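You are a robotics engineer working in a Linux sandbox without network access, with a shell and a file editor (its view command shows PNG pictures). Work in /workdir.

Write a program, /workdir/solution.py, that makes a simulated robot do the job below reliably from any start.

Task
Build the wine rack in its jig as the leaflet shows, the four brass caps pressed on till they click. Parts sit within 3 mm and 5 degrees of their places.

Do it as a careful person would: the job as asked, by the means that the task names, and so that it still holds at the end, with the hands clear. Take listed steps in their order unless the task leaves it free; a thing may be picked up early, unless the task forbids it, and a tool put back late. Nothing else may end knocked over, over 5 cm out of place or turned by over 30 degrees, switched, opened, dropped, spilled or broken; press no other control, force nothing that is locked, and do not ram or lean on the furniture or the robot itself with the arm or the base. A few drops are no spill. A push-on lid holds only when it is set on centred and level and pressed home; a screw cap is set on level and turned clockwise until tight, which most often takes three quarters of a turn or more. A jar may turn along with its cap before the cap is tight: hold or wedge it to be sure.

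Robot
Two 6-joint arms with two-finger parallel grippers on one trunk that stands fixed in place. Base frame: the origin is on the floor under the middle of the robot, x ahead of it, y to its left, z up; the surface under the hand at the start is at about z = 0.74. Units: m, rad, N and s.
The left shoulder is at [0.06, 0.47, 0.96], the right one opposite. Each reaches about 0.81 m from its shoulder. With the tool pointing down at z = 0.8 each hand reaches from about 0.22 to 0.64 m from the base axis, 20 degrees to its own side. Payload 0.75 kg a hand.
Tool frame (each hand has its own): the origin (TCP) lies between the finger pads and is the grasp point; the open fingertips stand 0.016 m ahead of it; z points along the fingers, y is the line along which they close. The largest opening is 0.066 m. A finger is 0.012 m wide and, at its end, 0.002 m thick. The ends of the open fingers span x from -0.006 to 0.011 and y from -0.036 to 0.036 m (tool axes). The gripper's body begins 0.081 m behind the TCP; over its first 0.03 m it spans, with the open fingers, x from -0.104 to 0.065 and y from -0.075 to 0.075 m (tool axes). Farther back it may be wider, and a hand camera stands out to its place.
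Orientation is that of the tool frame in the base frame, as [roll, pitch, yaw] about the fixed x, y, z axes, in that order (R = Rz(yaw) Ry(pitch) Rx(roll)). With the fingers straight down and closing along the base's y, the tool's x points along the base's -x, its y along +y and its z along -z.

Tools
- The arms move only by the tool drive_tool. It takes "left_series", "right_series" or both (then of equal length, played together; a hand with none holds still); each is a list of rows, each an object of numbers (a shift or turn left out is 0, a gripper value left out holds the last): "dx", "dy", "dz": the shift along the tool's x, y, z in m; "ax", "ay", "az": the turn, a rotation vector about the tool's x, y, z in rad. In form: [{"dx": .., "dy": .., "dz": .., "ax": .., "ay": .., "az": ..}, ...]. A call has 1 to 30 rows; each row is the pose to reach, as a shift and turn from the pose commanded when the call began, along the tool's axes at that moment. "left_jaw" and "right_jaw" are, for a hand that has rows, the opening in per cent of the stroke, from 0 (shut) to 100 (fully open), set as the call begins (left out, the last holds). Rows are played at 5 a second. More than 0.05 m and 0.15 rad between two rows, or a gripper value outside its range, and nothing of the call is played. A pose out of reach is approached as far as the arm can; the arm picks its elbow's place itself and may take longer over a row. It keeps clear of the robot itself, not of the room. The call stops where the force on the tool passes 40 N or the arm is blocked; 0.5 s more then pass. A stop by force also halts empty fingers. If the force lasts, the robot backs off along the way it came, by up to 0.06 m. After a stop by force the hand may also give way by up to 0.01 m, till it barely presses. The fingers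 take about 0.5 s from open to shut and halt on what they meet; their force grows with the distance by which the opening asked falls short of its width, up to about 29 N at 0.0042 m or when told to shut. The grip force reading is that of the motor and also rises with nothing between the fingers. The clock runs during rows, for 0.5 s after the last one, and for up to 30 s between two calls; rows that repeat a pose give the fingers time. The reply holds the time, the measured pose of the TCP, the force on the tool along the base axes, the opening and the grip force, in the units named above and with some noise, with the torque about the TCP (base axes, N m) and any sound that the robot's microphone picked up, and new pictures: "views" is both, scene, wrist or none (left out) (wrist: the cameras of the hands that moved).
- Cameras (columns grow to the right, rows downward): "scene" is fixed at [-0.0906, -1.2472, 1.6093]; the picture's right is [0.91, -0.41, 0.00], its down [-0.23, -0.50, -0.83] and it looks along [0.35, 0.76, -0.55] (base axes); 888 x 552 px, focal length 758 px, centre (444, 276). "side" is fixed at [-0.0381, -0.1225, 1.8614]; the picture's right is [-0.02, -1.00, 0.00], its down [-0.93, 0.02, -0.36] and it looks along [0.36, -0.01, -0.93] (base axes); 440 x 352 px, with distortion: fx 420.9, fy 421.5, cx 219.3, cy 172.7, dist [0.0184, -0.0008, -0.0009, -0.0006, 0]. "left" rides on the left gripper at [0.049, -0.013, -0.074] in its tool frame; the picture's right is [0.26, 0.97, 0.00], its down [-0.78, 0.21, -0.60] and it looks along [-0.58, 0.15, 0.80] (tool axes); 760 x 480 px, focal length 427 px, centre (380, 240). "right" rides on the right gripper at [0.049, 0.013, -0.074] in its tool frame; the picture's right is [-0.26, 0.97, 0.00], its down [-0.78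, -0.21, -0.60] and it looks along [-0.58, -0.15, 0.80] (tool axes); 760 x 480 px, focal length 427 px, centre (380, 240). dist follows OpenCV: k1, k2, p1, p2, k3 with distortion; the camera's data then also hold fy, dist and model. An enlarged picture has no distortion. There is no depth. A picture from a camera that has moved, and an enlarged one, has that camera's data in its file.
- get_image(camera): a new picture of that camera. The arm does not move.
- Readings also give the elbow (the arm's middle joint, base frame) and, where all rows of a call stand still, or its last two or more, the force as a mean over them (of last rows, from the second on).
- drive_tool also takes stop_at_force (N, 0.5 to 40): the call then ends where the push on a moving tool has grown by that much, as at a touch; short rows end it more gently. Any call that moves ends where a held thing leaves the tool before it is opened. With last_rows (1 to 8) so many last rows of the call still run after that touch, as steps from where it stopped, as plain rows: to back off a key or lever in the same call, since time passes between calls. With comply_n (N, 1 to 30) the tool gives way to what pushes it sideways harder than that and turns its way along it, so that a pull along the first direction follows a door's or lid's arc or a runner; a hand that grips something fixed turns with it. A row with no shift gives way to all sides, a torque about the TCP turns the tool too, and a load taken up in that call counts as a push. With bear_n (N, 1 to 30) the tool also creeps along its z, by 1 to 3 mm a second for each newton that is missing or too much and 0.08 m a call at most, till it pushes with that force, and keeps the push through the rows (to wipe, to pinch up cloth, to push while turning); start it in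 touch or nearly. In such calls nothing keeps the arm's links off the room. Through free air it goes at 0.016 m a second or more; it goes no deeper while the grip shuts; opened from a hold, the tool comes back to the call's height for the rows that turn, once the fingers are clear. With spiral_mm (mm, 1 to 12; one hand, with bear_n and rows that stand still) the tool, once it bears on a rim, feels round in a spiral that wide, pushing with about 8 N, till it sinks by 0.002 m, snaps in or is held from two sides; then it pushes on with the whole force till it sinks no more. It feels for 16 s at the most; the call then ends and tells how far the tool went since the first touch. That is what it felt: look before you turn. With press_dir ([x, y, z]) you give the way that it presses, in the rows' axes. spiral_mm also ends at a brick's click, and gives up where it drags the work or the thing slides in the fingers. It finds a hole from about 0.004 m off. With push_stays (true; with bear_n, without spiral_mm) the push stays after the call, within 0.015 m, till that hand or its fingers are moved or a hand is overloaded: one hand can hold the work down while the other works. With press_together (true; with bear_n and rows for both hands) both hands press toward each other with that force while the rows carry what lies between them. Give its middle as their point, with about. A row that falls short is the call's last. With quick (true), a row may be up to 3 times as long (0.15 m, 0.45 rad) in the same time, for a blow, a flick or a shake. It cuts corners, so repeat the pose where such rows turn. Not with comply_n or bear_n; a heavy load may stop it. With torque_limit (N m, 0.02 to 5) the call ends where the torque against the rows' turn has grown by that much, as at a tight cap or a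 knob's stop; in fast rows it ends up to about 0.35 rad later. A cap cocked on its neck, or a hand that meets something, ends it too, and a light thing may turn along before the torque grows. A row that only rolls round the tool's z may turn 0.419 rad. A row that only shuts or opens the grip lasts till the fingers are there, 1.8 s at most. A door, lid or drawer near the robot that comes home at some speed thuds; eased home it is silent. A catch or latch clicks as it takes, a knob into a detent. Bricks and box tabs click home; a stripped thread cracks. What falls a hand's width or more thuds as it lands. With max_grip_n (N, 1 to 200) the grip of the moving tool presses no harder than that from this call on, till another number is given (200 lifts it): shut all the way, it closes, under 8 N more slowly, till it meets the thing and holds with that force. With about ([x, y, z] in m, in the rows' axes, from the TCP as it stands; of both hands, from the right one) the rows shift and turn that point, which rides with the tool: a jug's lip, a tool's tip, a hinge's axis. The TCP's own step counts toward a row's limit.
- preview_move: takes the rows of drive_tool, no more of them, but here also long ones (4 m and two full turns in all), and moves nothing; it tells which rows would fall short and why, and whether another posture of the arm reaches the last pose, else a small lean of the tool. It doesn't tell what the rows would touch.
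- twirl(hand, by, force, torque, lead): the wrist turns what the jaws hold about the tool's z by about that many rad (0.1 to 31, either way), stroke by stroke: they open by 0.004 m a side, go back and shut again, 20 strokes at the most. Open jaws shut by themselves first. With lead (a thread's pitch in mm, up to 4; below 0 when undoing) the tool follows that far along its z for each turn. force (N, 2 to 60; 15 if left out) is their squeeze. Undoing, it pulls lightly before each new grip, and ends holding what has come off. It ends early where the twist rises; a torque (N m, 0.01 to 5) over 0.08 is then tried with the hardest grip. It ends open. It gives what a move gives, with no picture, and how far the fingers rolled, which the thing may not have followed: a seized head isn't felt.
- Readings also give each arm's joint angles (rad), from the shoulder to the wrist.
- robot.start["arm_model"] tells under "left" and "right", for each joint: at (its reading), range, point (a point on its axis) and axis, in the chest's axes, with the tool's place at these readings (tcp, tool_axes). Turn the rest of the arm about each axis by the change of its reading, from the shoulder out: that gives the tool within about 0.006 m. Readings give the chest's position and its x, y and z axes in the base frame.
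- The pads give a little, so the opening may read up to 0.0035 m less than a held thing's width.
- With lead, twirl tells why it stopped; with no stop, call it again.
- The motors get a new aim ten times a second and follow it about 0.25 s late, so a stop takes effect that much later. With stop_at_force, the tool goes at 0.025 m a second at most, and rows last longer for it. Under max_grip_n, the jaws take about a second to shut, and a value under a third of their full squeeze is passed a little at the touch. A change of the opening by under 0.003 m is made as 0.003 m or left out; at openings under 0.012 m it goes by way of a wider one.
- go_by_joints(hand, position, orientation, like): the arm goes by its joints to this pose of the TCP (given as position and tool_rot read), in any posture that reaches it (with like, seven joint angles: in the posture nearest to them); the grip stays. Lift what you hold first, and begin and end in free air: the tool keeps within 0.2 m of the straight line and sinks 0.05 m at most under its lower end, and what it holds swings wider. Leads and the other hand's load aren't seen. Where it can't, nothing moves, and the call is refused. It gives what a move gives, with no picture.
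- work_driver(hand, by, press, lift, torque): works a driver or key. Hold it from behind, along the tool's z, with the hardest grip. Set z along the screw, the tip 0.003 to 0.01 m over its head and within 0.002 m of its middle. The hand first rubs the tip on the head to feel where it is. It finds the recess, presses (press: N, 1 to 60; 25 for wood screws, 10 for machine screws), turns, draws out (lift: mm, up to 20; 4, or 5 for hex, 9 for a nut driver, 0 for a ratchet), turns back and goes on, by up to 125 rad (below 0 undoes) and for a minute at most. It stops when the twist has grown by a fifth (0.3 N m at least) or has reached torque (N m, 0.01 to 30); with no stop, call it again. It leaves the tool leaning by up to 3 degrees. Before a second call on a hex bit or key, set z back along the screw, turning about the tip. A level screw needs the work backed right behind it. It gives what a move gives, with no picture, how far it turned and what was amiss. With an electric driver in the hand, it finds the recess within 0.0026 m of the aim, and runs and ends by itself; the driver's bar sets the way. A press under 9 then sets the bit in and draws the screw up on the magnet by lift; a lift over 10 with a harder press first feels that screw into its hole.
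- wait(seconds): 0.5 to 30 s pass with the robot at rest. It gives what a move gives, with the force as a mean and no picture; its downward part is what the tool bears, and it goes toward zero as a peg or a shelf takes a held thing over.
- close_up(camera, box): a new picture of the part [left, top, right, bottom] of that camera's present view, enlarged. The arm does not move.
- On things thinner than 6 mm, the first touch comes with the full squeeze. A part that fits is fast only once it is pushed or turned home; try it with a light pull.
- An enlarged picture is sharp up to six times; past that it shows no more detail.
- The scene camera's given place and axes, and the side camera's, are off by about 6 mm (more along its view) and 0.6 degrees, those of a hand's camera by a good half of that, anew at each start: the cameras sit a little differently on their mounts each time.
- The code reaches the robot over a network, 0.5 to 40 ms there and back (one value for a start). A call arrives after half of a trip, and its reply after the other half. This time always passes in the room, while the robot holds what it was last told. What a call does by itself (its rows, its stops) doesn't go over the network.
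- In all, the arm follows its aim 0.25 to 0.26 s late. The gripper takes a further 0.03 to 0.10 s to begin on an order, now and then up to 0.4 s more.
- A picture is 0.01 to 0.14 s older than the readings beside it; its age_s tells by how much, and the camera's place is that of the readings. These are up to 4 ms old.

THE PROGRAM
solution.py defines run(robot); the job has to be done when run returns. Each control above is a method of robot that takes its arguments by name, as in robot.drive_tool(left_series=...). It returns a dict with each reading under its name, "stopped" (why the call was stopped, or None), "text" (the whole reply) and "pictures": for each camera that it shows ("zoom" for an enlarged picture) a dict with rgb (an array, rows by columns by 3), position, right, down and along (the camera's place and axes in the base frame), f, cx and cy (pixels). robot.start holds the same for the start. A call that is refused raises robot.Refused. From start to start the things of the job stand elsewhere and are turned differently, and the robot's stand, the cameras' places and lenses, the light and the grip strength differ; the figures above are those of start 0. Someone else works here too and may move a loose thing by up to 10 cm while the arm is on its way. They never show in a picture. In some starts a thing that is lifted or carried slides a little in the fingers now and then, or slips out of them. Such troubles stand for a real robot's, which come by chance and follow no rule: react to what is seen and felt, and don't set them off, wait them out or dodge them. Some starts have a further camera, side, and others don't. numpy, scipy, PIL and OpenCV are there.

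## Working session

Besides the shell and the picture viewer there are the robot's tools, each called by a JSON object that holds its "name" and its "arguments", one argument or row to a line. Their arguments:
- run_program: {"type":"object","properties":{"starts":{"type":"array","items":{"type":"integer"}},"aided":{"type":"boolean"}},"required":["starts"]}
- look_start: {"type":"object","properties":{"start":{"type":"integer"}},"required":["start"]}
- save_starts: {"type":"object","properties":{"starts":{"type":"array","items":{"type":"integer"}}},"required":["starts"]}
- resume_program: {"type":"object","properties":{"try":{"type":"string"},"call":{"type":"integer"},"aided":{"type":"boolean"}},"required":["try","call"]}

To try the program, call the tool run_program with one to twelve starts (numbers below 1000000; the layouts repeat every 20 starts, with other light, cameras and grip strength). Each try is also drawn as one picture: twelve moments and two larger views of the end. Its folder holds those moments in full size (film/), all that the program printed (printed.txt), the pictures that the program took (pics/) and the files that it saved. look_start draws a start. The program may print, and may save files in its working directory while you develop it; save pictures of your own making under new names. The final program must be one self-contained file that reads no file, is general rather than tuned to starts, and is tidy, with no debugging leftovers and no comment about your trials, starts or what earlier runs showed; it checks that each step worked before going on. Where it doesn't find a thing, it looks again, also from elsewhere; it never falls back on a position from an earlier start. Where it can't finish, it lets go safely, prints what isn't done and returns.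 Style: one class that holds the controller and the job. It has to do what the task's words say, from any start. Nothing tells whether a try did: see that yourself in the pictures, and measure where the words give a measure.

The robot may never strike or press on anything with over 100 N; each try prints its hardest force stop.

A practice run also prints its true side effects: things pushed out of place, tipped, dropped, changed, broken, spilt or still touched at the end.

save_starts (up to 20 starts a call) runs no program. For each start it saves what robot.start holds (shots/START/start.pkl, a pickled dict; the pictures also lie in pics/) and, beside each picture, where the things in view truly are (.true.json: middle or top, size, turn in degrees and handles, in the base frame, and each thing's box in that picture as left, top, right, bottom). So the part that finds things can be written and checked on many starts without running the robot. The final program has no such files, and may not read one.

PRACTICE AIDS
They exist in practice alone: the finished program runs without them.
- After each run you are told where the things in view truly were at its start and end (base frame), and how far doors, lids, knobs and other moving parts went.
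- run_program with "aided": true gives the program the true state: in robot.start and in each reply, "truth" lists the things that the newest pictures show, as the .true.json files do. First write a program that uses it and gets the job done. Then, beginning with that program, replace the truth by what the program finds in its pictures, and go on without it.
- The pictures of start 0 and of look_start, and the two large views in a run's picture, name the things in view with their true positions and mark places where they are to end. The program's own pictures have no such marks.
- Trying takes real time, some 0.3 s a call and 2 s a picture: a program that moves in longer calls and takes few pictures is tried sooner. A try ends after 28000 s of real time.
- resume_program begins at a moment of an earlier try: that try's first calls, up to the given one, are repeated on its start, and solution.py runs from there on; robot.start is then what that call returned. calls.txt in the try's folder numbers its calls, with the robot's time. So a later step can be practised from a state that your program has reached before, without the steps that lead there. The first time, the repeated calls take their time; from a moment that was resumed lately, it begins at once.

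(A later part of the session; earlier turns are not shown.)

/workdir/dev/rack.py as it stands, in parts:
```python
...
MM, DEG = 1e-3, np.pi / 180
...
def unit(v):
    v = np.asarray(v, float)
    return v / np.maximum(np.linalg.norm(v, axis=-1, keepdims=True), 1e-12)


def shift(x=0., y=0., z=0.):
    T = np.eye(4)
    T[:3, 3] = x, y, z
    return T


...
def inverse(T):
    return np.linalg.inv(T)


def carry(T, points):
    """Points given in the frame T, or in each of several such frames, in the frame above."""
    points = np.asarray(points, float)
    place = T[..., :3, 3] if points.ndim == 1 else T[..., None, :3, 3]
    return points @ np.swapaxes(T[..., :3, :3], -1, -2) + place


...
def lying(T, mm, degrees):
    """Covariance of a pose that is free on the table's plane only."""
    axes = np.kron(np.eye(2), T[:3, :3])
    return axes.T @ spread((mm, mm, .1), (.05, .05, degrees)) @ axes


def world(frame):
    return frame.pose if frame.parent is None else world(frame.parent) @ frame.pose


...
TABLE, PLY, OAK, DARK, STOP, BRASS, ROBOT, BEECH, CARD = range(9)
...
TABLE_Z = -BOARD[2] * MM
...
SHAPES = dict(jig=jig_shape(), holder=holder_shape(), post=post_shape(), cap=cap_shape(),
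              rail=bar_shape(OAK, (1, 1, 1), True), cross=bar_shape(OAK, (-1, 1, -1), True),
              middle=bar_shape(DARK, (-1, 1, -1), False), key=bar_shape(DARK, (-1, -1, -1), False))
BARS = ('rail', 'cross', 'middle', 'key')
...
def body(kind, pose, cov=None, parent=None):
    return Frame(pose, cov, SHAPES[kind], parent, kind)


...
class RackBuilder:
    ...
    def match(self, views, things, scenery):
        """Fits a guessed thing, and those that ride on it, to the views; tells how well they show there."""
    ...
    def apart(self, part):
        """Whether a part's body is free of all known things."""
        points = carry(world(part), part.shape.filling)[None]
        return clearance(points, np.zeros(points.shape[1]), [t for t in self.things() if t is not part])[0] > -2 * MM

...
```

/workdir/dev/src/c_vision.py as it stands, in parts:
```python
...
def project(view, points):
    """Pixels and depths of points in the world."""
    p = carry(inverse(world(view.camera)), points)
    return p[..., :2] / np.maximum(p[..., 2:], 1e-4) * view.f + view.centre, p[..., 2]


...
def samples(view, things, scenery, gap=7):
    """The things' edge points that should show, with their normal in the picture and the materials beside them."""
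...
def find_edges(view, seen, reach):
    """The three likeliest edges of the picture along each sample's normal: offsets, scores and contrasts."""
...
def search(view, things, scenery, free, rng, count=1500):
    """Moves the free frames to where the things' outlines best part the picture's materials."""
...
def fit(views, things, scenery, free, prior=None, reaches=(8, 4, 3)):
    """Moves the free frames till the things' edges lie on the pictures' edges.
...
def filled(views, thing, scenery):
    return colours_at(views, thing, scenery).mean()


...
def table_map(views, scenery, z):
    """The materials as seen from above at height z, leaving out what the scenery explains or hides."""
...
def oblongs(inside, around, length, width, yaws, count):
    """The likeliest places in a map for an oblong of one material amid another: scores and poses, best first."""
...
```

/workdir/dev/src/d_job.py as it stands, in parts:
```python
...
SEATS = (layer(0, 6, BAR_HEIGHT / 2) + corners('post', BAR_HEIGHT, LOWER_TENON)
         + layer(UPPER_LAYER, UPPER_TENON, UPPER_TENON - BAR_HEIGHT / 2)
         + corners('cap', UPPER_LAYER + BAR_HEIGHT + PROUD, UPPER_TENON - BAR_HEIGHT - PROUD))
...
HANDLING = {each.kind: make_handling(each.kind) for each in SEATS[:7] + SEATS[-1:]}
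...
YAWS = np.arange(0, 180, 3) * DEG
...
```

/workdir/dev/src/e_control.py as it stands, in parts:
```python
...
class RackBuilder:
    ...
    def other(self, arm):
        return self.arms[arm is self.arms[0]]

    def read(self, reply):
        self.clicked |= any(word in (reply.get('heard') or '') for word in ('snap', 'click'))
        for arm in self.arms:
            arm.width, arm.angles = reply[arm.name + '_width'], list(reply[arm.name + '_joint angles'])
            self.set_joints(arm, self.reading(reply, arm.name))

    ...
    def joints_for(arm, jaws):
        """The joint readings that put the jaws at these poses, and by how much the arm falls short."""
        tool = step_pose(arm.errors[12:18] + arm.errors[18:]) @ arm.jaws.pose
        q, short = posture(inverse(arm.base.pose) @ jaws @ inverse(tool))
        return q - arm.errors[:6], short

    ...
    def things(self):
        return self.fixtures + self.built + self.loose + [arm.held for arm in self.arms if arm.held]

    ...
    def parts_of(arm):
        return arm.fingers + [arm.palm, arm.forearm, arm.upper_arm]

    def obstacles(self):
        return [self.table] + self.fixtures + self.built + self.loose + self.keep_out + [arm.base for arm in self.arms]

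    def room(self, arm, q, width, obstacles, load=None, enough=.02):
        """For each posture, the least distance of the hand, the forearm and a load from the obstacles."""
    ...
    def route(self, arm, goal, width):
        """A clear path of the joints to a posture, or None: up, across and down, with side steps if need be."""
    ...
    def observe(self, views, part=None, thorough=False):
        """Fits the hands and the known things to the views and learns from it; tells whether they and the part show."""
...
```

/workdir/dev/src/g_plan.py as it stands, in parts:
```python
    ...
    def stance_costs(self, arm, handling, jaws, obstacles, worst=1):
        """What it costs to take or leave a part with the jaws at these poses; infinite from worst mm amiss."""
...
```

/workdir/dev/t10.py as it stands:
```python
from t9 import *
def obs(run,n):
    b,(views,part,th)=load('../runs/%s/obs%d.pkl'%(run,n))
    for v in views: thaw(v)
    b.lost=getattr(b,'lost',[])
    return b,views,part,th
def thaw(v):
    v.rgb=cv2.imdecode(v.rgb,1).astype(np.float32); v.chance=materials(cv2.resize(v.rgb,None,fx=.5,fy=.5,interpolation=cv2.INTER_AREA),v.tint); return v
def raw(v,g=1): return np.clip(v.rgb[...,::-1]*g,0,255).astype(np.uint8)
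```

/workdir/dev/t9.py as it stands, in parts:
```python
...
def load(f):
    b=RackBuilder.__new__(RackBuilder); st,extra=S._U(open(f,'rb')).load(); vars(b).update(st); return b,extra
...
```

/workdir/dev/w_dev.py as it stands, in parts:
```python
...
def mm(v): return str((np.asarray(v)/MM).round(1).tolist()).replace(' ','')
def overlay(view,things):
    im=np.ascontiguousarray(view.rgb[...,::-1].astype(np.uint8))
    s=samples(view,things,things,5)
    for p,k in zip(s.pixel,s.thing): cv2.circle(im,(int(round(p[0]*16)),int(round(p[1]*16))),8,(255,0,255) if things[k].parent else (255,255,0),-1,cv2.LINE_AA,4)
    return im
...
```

```bash
cd /workdir/dev; grep -E 'PLAN|LOSE|survey|STOP|failed' ../runs/020_start21/dbg.txt | sed -n 2,22p | cut -c1-130; ls ../runs/020_start21/views*; python - <<'E'
from t10 import *
b,views=load('../runs/020_start21/views218.pkl')
ims=[cv2.resize(overlay(thaw(v),b.things()),(532,336)) for v in views]
b,views=load('../runs/020_start21/views256.pkl')
ims+=[cv2.resize(overlay(thaw(v),b.things()),(532,336)) for v in views[-4:-1]]
cv2.imwrite('m1.png',np.vstack([np.hstack(ims[:3]),np.hstack(ims[3:6])]))
E
```

```text
43 60 PLAN 0 cap right cost 1.7 tilt 30 roll 0 at [0.0,0.0,8.8] from [192.1,-72.3,-8.0] to [56.0,-172.0,-8.0] 3.1s
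66 115 PLAN 0 cap right cost 2.2 tilt -30 roll 0 at [-0.0,-0.0,8.8] from [159.4,-30.3,-8.0] to [8.0,-172.0,-8.0] 5.1s
86 150 PLAN 0 rail right cost 0.4 tilt 30 roll 0 at [36.0,0.0,0.8] from [-149.2,-331.2,1.0] to [104.0,0.0,9.0] 5.4s
115 198 PLAN 1 rail left cost 0.1 tilt 24 roll 0 at [-20.0,0.0,0.6] from [-87.5,264.2,1.1] to [-104.0,0.0,9.0] 2.9s
141 241 PLAN 2 cross left cost 0.2 tilt 30 roll 0 at [20.0,0.0,0.8] from [23.4,287.2,0.9] to [0.0,104.0,9.0] 3.2s
174 298 PLAN 3 cross right cost 0.0 tilt 6 roll 0 at [-20.0,0.0,-0.5] from [17.6,-338.5,0.8] to [0.0,-104.0,9.0] 2.7s
203 338 PLAN 4 middle right cost 0.0 tilt 6 roll 0 at [20.0,0.0,-0.5] from [94.6,-276.9,0.4] to [0.0,0.0,9.0] 1.3s
206 346  LOSE middle [94.6,-276.9,0.4]
218 367 survey ['middle']
256 432 survey ['middle']
256 432 PLAN 4 middle left cost 1.4 tilt 24 roll 0 at [20.0,0.0,0.6] from [82.8,311.4,0.6] to [-160.0,-28.0,1.0] 1.7s
329 536 survey ['middle']
329 536 PLAN 4 middle right cost 0.0 tilt 6 roll 0 at [20.0,0.0,-0.5] from [-159.9,-29.4,0.9] to [0.0,0.0,9.0] 0.8s
395 641 survey ['middle']
395 641 PLAN 5 key right cost 0.3 tilt -6 roll 0 at [20.0,-0.0,-0.5] from [184.0,-351.3,0.5] to [0.0,0.0,9.0] 1.6s
466 764 survey ['middle']
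466 764 PLAN 6 post right cost 1.3 tilt 60 roll 0 at [0.0,0.0,93.8] from [182.9,75.1,13.4] to [-104.0,-104.0,18.0] 7.7s
530 870 survey ['middle']
530 870 PLAN 7 post left cost 1.2 tilt 60 roll 0 at [0.0,0.0,93.8] from [183.0,124.9,13.6] to [-104.0,104.0,18.0] 3.1s
598 992 survey ['middle']
598 992 PLAN 8 post right cost 0.6 tilt 48 roll 0 at [0.0,0.0,80.1] from [183.4,25.4,13.3] to [104.0,-104.0,18.0] 1.8s
../runs/020_start21/views218.pkl
../runs/020_start21/views256.pkl
../runs/020_start21/views329.pkl
../runs/020_start21/views395.pkl
../runs/020_start21/views466.pkl
../runs/020_start21/views530.pkl
../runs/020_start21/views598.pkl
../runs/020_start21/views664.pkl
```

View /workdir/dev/m1.png

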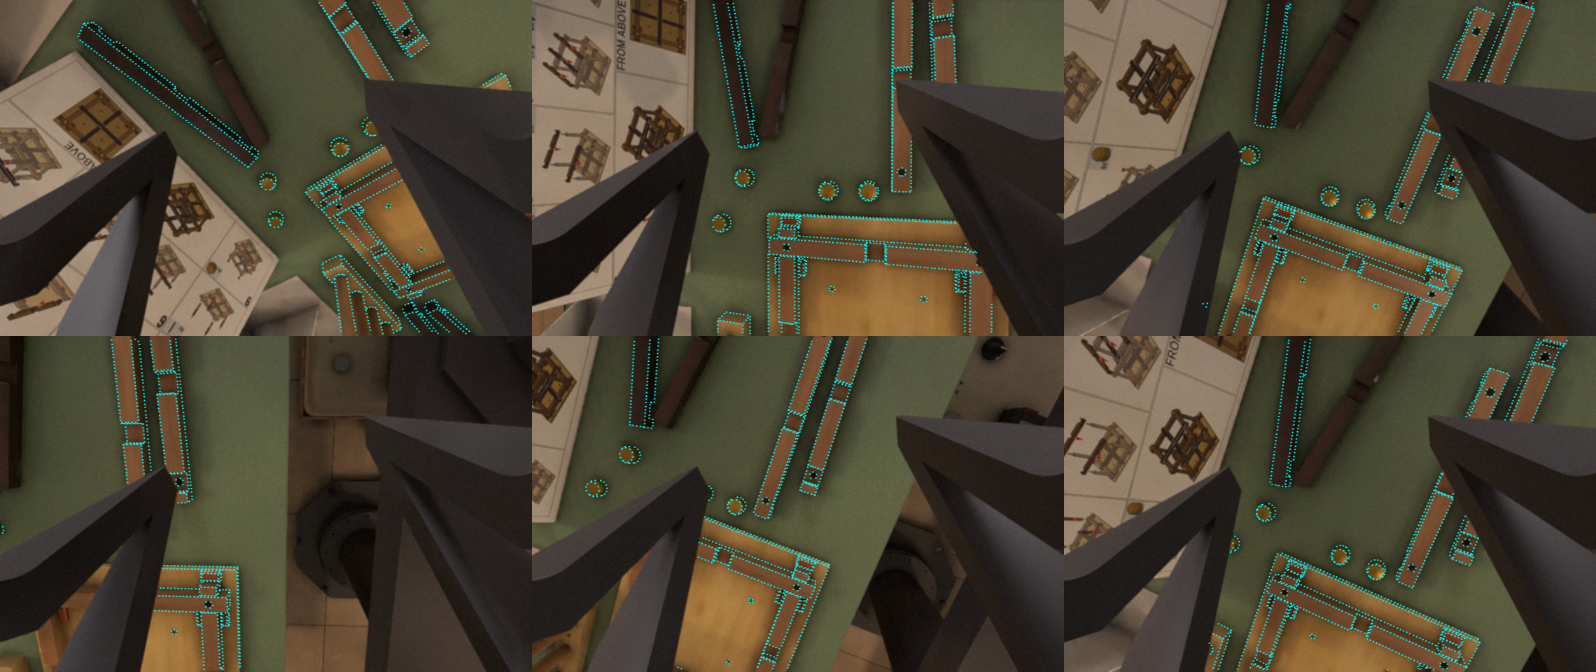

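```bash
cd /workdir/dev; python - <<'E'
from t10 import *
for n in (218,256):
    b,views=load('../runs/020_start21/views%d.pkl'%n); views=[thaw(v) for v in views]
    kinds=('middle','key'); shape=SHAPES['middle']; size=(shape.hi-shape.lo)/MM
    chance=table_map(views,b.things()+b.keep_out,TABLE_Z+.7*size[2]*MM)
    print(n,len(views))
    for sc,spot in oblongs(chance[...,DARK],chance[...,TABLE],*size[:2],YAWS,4):
        pose=shift(z=TABLE_Z-shape.lo[2])@spot
        out=[]
        for kind in kinds:
            g=body(kind,pose,lying(pose,10,2)); s=b.match(views,[g],b.things()); out.append('%s %.2f %s fill %.2f apart %s'%(kind,s,mm(g.pose[:2,3]),filled(views,g,b.things()+[g]),b.apart(g)))
        print('  %.2f'%sc,mm(spot[:2,3]),round(np.degrees(np.arctan2(spot[1,0],spot[0,0]))),out)
    if n==256: cv2.imwrite('m1.png',cv2.resize((np.dstack([chance[...,DARK],chance[...,TABLE],chance[...,OAK]+chance[...,ROBOT]*0])[::-1,::-1]*255).astype(np.uint8),None,fx=3,fy=3,interpolation=cv2.INTER_NEAREST))
E
```

```text
218 3
  0.57 [120.0,-300.0] 78 ['middle 0.31 [119.2,-302.7] fill 0.72 apart True', 'key 0.49 [120.2,-298.6] fill 0.70 apart True']
256 13
  0.59 [116.0,-320.0] 78 ['middle 0.33 [114.8,-323.5] fill 0.81 apart True', 'key 0.49 [114.3,-325.2] fill 0.83 apart True']
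  0.31 [-204.0,-260.0] 90 ['middle 0.19 [-204.2,-263.5] fill 0.39 apart True', 'key 0.27 [-204.1,-266.6] fill 0.39 apart True']
  0.12 [-244.0,112.0] 114 ['middle 0.04 [-244.5,98.0] fill 0.24 apart True', 'key 0.05 [-244.4,95.5] fill 0.23 apart True']
  0.12 [-144.0,-304.0] 3 ['middle 0.01 [-147.5,-303.4] fill 0.07 apart False', 'key 0.02 [-147.6,-303.3] fill 0.07 apart False']
```

View /workdir/dev/m1.png

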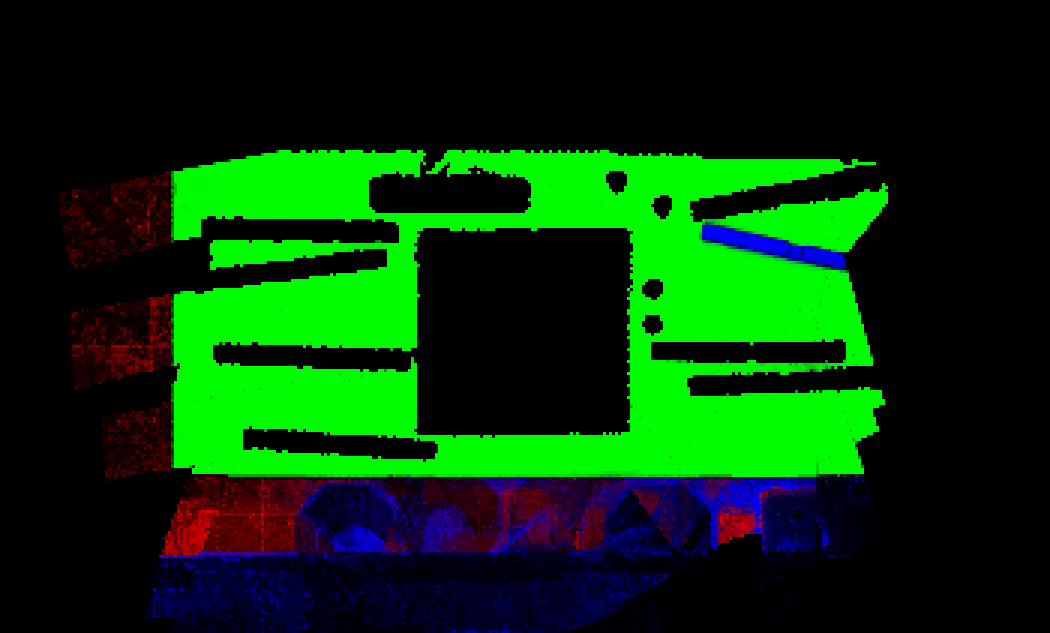

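```bash
cd /workdir/dev; cat > a23.py <<'E'
from t10 import *
import glob,re
def cross(view,bar,scenery):
    s=samples(view,[bar],scenery,4)
    if not len(s.point): return 0,0,0
    T=world(bar); run=unit(project(view,carry(T,s.point+[MM,0,0]))[0]-s.pixel)
    use=np.abs((run*s.normal).sum(1))>.6
    off,sc,con=find_edges(view,s,3)
    hit=(con*(np.abs(off)<1.6)).max(1); w=(sc*(np.abs(off)<1.6)).max(1)
    return use.sum(),hit[use].sum(),w[use].sum()
rng=np.random.default_rng(0); R=[];W=[]
for run in sorted(glob.glob('../runs/020_*')):
    L=open(run+'/dbg.txt').read().split('\n')
    for i,l in enumerate(L):
        if ' PLAN ' in l and re.search('rail|cross|middle|key',l) and 'obs True' in L[i+1]:
            n=int(L[i+1].split()[0]); b,views,part,th=obs(run.split('/')[-1],n)
            RackBuilder.observe(b,views,part); P=part.pose.copy()
            d,h,w=cross(views[0],part,b.things()); R.append((d,h/max(d,1),w/max(d,1),part.kind,run[-7:],n))
            for o in rng.choice([-80,-60,-40,-21,-12,12,21,40,60,80],2,replace=False):
                part.pose=P@shift(o*MM); part.cov=lying(part.pose,2,.5)
                r=fit(views,[part],b.things(),[part],None,(14,8,5,3))
                d,h,w=cross(views[0],part,b.things()); W.append((d,h/max(d,1),w/max(d,1),part.kind,o,round((inverse(P)@part.pose)[0,3]/MM),round(r.support,2)))
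pickle.dump((R,W),open('a23.pkl','wb'))
for k in BARS:
    r=np.array([x[:3] for x in R if x[3]==k]); w=np.array([x[:3] for x in W if x[3]==k and abs(x[5])>4])
    print(k,len(r),'right due',np.percentile(r[:,0],[0,10,50]).round(),'hit',np.percentile(r[:,1],[0,5,15,50]).round(2),'| wrong due',np.percentile(w[:,0],[0,10,50]).round(),'hit',np.percentile(w[:,1],[50,85,95,100]).round(2))
print([(x[0],round(x[1],2),*x[3:]) for x in R if x[1]<.5])
print([(x[0],round(x[1],2),*x[3:]) for x in W if x[1]>.35 and abs(x[5])>4])
E
time python a23.py 2>&1 | sed 's/np\.[a-z]*64//g'
```

```text
rail 45 right due [115. 126. 143.] hit [0.27 0.75 0.78 0.9 ] | wrong due [ 79.  90. 127.] hit [0.2  0.33 0.39 0.84]
cross 42 right due [55. 64. 94.] hit [0.63 0.75 0.79 0.89] | wrong due [23. 28. 79.] hit [0.06 0.28 0.35 0.5 ]
middle 25 right due [39. 42. 76.] hit [0.48 0.68 0.75 0.9 ] | wrong due [11. 15. 56.] hit [0.11 0.36 0.51 0.66]
key 25 right due [ 9. 12. 14.] hit [0.89 1.   1.   1.  ] | wrong due [ 0.  0. 13.] hit [0.02 0.12 0.2  0.47]
[((157), (0.27), 'rail', 'start19', 455), ((89), (0.48), 'middle', 'start21', 333)]
[((93), (0.36), 'middle', (21), 19, (0.5)), ((118), (0.46), 'rail', (80), 83, (0.5)), ((133), (0.35), 'rail', (21), 17, (0.49)), ((184), (0.4), 'rail', (-21), -21, (0.41)), ((117), (0.84), 'rail', (21), 21, (0.71)), ((143), (0.36), 'rail', (12), 17, (0.47)), ((135), (0.36), 'rail', (12), 17, (0.46)), ((80), (0.49), 'cross', (12), 12, (0.46)), ((89), (0.36), 'middle', (12), 14, (0.57)), ((101), (0.4), 'middle', (-21), -21, (0.52)), ((67), (0.56), 'middle', (-12), -10, (0.61)), ((108), (0.38), 'rail', (80), 83, (0.51)), ((100), (0.46), 'middle', (-21), -22, (0.55)), ((79), (0.4), 'rail', (-80), -82, (0.5)), ((94), (0.38), 'middle', (-21), -21, (0.51)), ((103), (0.36), 'cross',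 (-21), -22, (0.5)), ((72), (0.5), 'cross', (21), 20, (0.57)), ((17), (0.47), 'key', (-40), -40, (0.71)), ((177), (0.44), 'rail', (-21), -21, (0.42)), ((87), (0.45), 'cross', (21), 17, (0.52)), ((45), (0.66), 'middle', (-21), -22, (0.65)), ((90), (0.44), 'middle', (21), 21, (0.53)), ((43), (0.66), 'middle', (21), 18, (0.67))]
real	0m41.970s
user	1m14.419s
sys	0m0.475s
```

```bash
cd /workdir/dev; awk '$1>=520 && $1<=541' ../runs/020_start35/dbg.txt | grep -v settle | cut -c1-150;  awk '$1>=545 && $1<=560' ../runs/020_start32/dbg.txt | grep -v settle | cut -c1-150; python - <<'E'
from t10 import *
import glob
for run,lo in (('020_start35',539),('020_start32',556)):
    n=min(int(f.split('obs')[-1][:-4]) for f in glob.glob('../runs/%s/obs*.pkl'%run) if int(f.split('obs')[-1][:-4])>=lo)
    b,views,part,th=obs(run,n)
    for arm in b.arms:
        print(run,n,arm.name,arm.q.round(2),mm(world(arm.jaws)[:3,3]),'room',mm(b.room(arm,arm.q[None],arm.width,b.obstacles(),arm.held)),[(k,mm(b.room(arm,arm.q[None],arm.width,[p],arm.held,.05))) for k,p in zip(('f','f','palm','fore','upper'),b.parts_of(b.other(arm)))])
E
```

```text
520 865   obs True r 0.0mm 0.03d l 0.1mm 0.03d part [0.0,-0.0,-0.1] [-0.1, 0.3, -0.1]  [sup 0.62 part 238,346/360 fill 0.76] 1.2s
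520 865  lower True [[-0.3,-0.4,-0.1],[-0.3,-0.0,0.3]]
524 870   obs True r 0.3mm 0.09d l 0.1mm 0.02d part [0.0,0.3,-0.1] [-0.2, -0.2, 0.0]  [sup 0.63 part 330,479/512 fill 0.84] 1.2s
524 870  release True [0.5,-0.1,-0.2]
524 870 PLAN 14 middle left cost 1.3 tilt -42 roll 0 at [52.0,-0.0,1.1] from [67.8,310.0,-0.1] to [0.0,0.0,132.0] 0.6s
529 882   obs True l 0.9mm 0.13d part [-0.7,-1.1,-0.0] [0.0, 0.1, -0.2]  [sup 0.50 part 44,106/109 fill 0.09] 0.4s
535 890   obs True l 0.6mm 0.13d part [-0.1,0.4,-0.5] [0.2, -0.1, 0.4]  [sup 0.54 part 51,90/95 fill 0.06] 0.3s
535 890  take True width 18.9
539 904   travel failed right [ 0.28  0.05 -0.09 -0.7   0.03  1.02]
539 904   travel failed right [ 0.32  0.05 -0.17 -0.82  0.04  0.79]
539 904   travel failed right [ 0.41 -0.02 -0.27 -1.12  0.04 -0.3 ]
539 904   travel failed right [ 0.29 -0.12  0.17 -0.66 -0.1   2.01]
539 904  watcher False [-51.8,-87.9,131.3] 10.6s
540 904   obs True l 1.1mm 0.17d part [0.0,0.0,0.2] [0.1, 0.3, 0.1]  [sup 0.63 part 49,86/98 fill 0.13] 0.3s
549 913   obs True l 0.3mm 0.13d part [0.4,0.2,-0.2] [0.0, -0.2, 0.3]  [sup 0.51 part 48,89/118 fill 0.04] 0.3s
549 913  take True width 19.0
556 939   travel failed left [-0.    0.04 -0.09 -0.01  0.04  0.03]
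020_start35 540 left [-1.24  1.02  0.53  0.73  1.26 -1.22] [-56.7,0.1,172.5] room [7.8] [('f', '[50.0]'), ('f', '[42.8]'), ('palm', '[3.4]'), ('fore', '[50.0]'), ('upper', '[50.0]')]
020_start35 540 right [0.58 0.56 1.16 0.07 1.54 0.58] [-9.1,-104.1,188.7] room [20.0] [('f', '[42.0]'), ('f', '[50.0]'), ('palm', '[3.1]'), ('fore', '[50.0]'), ('upper', '[50.0]')]
020_start32 561 left [-0.16  0.66  1.75 -0.96  0.95  2.2 ] [6.3,356.4,37.2] room [20.0] [('f', '[50.0]'), ('f', '[50.0]'), ('palm', '[50.0]'), ('fore', '[50.0]'), ('upper', '[50.0]')]
020_start32 561 right [ 0.15 -0.45  2.1   0.    1.29 -1.5 ] [-145.6,-348.5,288.6] room [20.0] [('f', '[50.0]'), ('f', '[50.0]'), ('palm', '[50.0]'), ('fore', '[50.0]'), ('upper', '[50.0]')]
```

```bash
cd /workdir/dev; python - <<'E'
from t10 import *
b,views,part,th=obs('020_start35',535); arm=views[0].arm; RackBuilder.observe(b,views,part)
t=SEATS[14]; h=HANDLING['middle']
st=t.pose@h.turns@inverse(arm.grip.pose@part.pose); turned=h.turns[b.stance_costs(arm,h,st,b.obstacles(),8).argmin()]
goal=b.joints_for(arm,shift(z=t.depth+.025)@t.pose@turned@inverse(arm.grip.pose@part.pose))[0]
print(goal.round(2),b.other(arm).q.round(2),mm(b.room(arm,goal[None],arm.width,b.parts_of(b.other(arm)),part,.05)))
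p=b.route(arm,goal,arm.width); print(None if p is None else mm(b.room(arm,p,arm.width,b.parts_of(b.other(arm)),part,.05))[-120:])
A=pickle.load(open('../runs/020_start35/all.pkl','rb'))
for n,name,w,k,r,_ in A[533:540]: print(n,name,[x for x in k][:2],len(k.get('left_series',k.get('right_series',[]))),np.round(r['left_joint angles'],2),np.round(r['right_joint angles'],2))
E
```

```text
[-1.24  1.02  0.53  0.74  1.26 -1.23] [0.58 0.57 1.16 0.07 1.54 0.58] [6.4]
0,50.0,50.0,50.0,50.0,50.0,50.0,50.0,50.0,50.0,50.0,50.0,47.4,44.0,40.8,39.0,40.9,47.3,50.0,44.9,35.1,25.3,15.7,6.4,6.4]
534 drive_tool ['left_series'] 6 [ 0.14  0.74  0.    1.55  0.85  0.95 -2.08] [0.58 0.56 0.   1.16 0.07 1.54 0.58]Traceback (most recent call last):
  File "<stdin>", line 9, in <module>
KeyError: 'left_joint angles'
```

```bash
cd /workdir/dev; python - <<'E'
import glob,re,ast,numpy as np
for run in sorted(glob.glob('../runs/019_*')+glob.glob('../runs/020_*')):
    L=open(run+'/dbg.txt').read().split('\n'); held=False; ev=[]; kind=''
    for i,l in enumerate(L):
        if ' PLAN ' in l and 'none' not in l: kind=l.split()[4]; held=False; nobs=0
        m=re.search(r'obs True.*part (\[.*?\]) (\[.*?\])',l)
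        if m and kind:
            nobs+=1; d=np.array(ast.literal_eval(m[1])); r=np.array(ast.literal_eval(m[2]))
            if nobs>1 and 'release' not in L[i+1] and (np.abs(d).max()>3.2 or np.abs(r).max()>3.5): ev.append('%s@%s#%d %s %s'%(kind,l.split()[0],nobs,m[1],m[2].replace(' ','')))
        if 'STOP' in l and 'left the tool' in l: ev.append('SLIP %s@%s'%(kind,l.split()[0]))
    if ev: print(run[-11:],ev[:6],len(ev))
E
```

```text
/019_start0 ['cross@125#2 [-1.7,1.1,3.7] [0.3,1.1,0.5]', 'cross@575#7 [0.9,-0.1,-0.3] [0.0,-4.3,-0.0]'] 2
/019_start1 ['post@270#5 [1.6,-0.2,-0.7] [-0.3,-6.4,-0.5]'] 1
019_start11 ['cross@473#2 [-1.4,-0.3,2.6] [-0.6,3.8,-0.3]'] 1
019_start12 ['cross@173#3 [-0.5,0.2,1.9] [-0.6,3.7,-0.5]'] 1
019_start14 ['rail@43#3 [-2.7,0.1,4.4] [1.0,-3.7,-0.8]'] 1
019_start15 ['cross@140#3 [1.0,0.1,1.4] [0.7,-5.4,0.2]', 'SLIP key@222', 'rail@384#3 [0.4,-0.0,0.2] [-0.2,-3.9,-0.3]'] 3
/019_start3 ['cross@492#5 [0.9,-0.1,-0.2] [-0.1,-4.3,0.2]'] 1
/019_start5 ['rail@399#3 [-2.1,-0.2,1.6] [-0.9,5.0,-0.5]'] 1
020_start25 ['cap@432#5 [0.7,-0.1,0.5] [0.1,-3.9,-0.1]'] 1
020_start31 ['rail@94#3 [-0.1,0.0,7.6] [-0.5,-2.8,-0.0]', 'middle@226#3 [0.6,-0.0,1.9] [-0.5,-3.9,-0.7]'] 2
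020_start33 ['cap@62#5 [-0.9,0.1,-1.1] [-0.1,8.1,-0.0]'] 1
020_start36 ['SLIP rail@101'] 1
```

```bash
cd /workdir/dev; awk '$1>=84 && $1<=140' ../runs/020_start36/dbg.txt | grep -v 'settle\|dip' | cut -c1-170 | head -24; python - <<'E'
import pickle,numpy as np
for run,k in(('020_start36',101),('019_start15',222)):
  A=pickle.load(open('../runs/%s/all.pkl'%run,'rb'))
  for n,name,w,kw,r,_ in A[k-4:k+1]:
    if 'left_position' in r:
      s='left' if 'left_series' in kw else 'right'
      print(n,name,len(kw.get(s+'_series',[])),round(r['time'],1),r[s+'_position'],r[s+'_width'],r['stopped'],r.get('heard'))
E
```

```text
85 154   obs True r 0.4mm 0.08d l 0.2mm 0.10d part [0.2,-0.0,-0.1] [-0.0, 0.0, -0.1]  [sup 0.61 part 260,408/476 fill 0.72] 0.4s
88 156   obs True r 0.3mm 0.07d l 0.2mm 0.04d part [0.1,-0.0,-0.1] [-0.2, -0.1, -0.1]  [sup 0.59 part 239,385/460 fill 0.64] 0.9s
88 156  enter True [[-0.1,-0.0,5.0],[0.7,-0.0,5.4]]
88 156  lower True [[-0.1,-0.0,-1.0],[0.7,-0.0,-0.6]]
92 161   obs True r 0.5mm 0.05d l 0.1mm 0.05d part [-0.1,-0.1,-0.8] [-0.2, -0.2, -0.0]  [sup 0.65 part 344,498/540 fill 0.84] 0.9s
92 161  release True [-0.2,-0.1,-0.0]
92 161 PLAN 1 rail right cost 0.0 tilt 6 roll 0 at [20.0,0.0,-0.5] from [-152.5,-285.2,0.8] to [-104.0,0.0,9.0] 2.5s
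97 175   obs True r 0.7mm 0.06d part [-0.7,0.2,-0.2] [-0.0, 0.1, 0.2]  [sup 0.69 part 138,185/195 fill 0.95] 0.2s
101 182    STOP stopped in row 5 (right hand): the held thing left the tool; the commanded pose is now the
101 182  take False width 0.0
101 182  LOSE rail [-150.7,-285.4,36.2]
108 194   obs True r 0.6mm 0.15d  0.2s
111 198   obs True r 0.1mm 0.14d  0.2s
114 202   obs True r 0.2mm 0.06d  0.2s
114 202 survey []
114 202 PLAN 1 rail right cost 0.0 tilt 6 roll 0 at [20.0,0.0,-0.5] from [-152.7,-286.0,1.0] to [-104.0,0.0,9.0] 2.6s
118 212   obs True r 0.5mm 0.02d part [-0.8,-0.0,-0.0] [-0.0, 0.0, 0.0]  [sup 0.68 part 130,171/185 fill 0.92] 0.2s
125 220   obs True r 0.2mm 0.04d part [-0.3,-0.1,0.3] [0.2, -0.1, -0.1]  [sup 0.64 part 110,160/178 fill 0.92] 0.2s
125 220  take True width 19.2
131 236  watcher True [-206.9,61.3,192.5] 0.2s
133 236   obs True r 0.5mm 0.17d l 1.4mm 0.26d part [-0.1,-0.1,0.3] [-0.5, -0.1, -0.2]  [sup 0.68 part 313,449/492 fill 0.65] 0.5s
137 239   obs True r 0.2mm 0.00d l 0.3mm 0.04d part [-0.0,-0.0,-0.0] [-0.2, -0.0, -0.1]  [sup 0.65 part 325,471/526 fill 0.65] 0.5s
140 241   obs True r 0.3mm 0.11d l 0.1mm 0.05d part [-0.0,-0.1,0.1] [-0.2, -0.1, -0.0]  [sup 0.66 part 322,446/510 fill 0.64] 0.9s
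140 241  enter True [[0.7,-0.0,5.8],[0.3,-0.0,5.5]]
98 drive_tool 5 177.0 [0.3142, -0.242, 0.7841] 0.0301 None None
99 drive_tool 5 178.6 [0.314, -0.2453, 0.7607] 0.0301 None None
100 drive_tool 3 179.9 [0.3143, -0.2451, 0.7606] 0.0192 None None
101 drive_tool 6 181.7 [0.3154, -0.2446, 0.7962] 0.0 stopped in row 5 (right hand): the held thing left the tool; the commanded pose is now the measured one None
102 drive_tool 20 186.3 [0.3405, 0.418, 1.0433] 0.0659 None None
219 drive_tool 3 432.1 [0.5896, -0.4004, 0.7579] 0.0192 None None
220 drive_tool 5 433.7 [0.5896, -0.4004, 0.7788] 0.0192 None None
222 drive_tool 15 436.4 [0.5738, -0.3184, 0.7963] 0.0 stopped in row 5 (right hand): the held thing left the tool; the commanded pose is now the measured one None
223 drive_tool 20 441.1 [0.3496, 0.3987, 1.047] 0.03 None None
```

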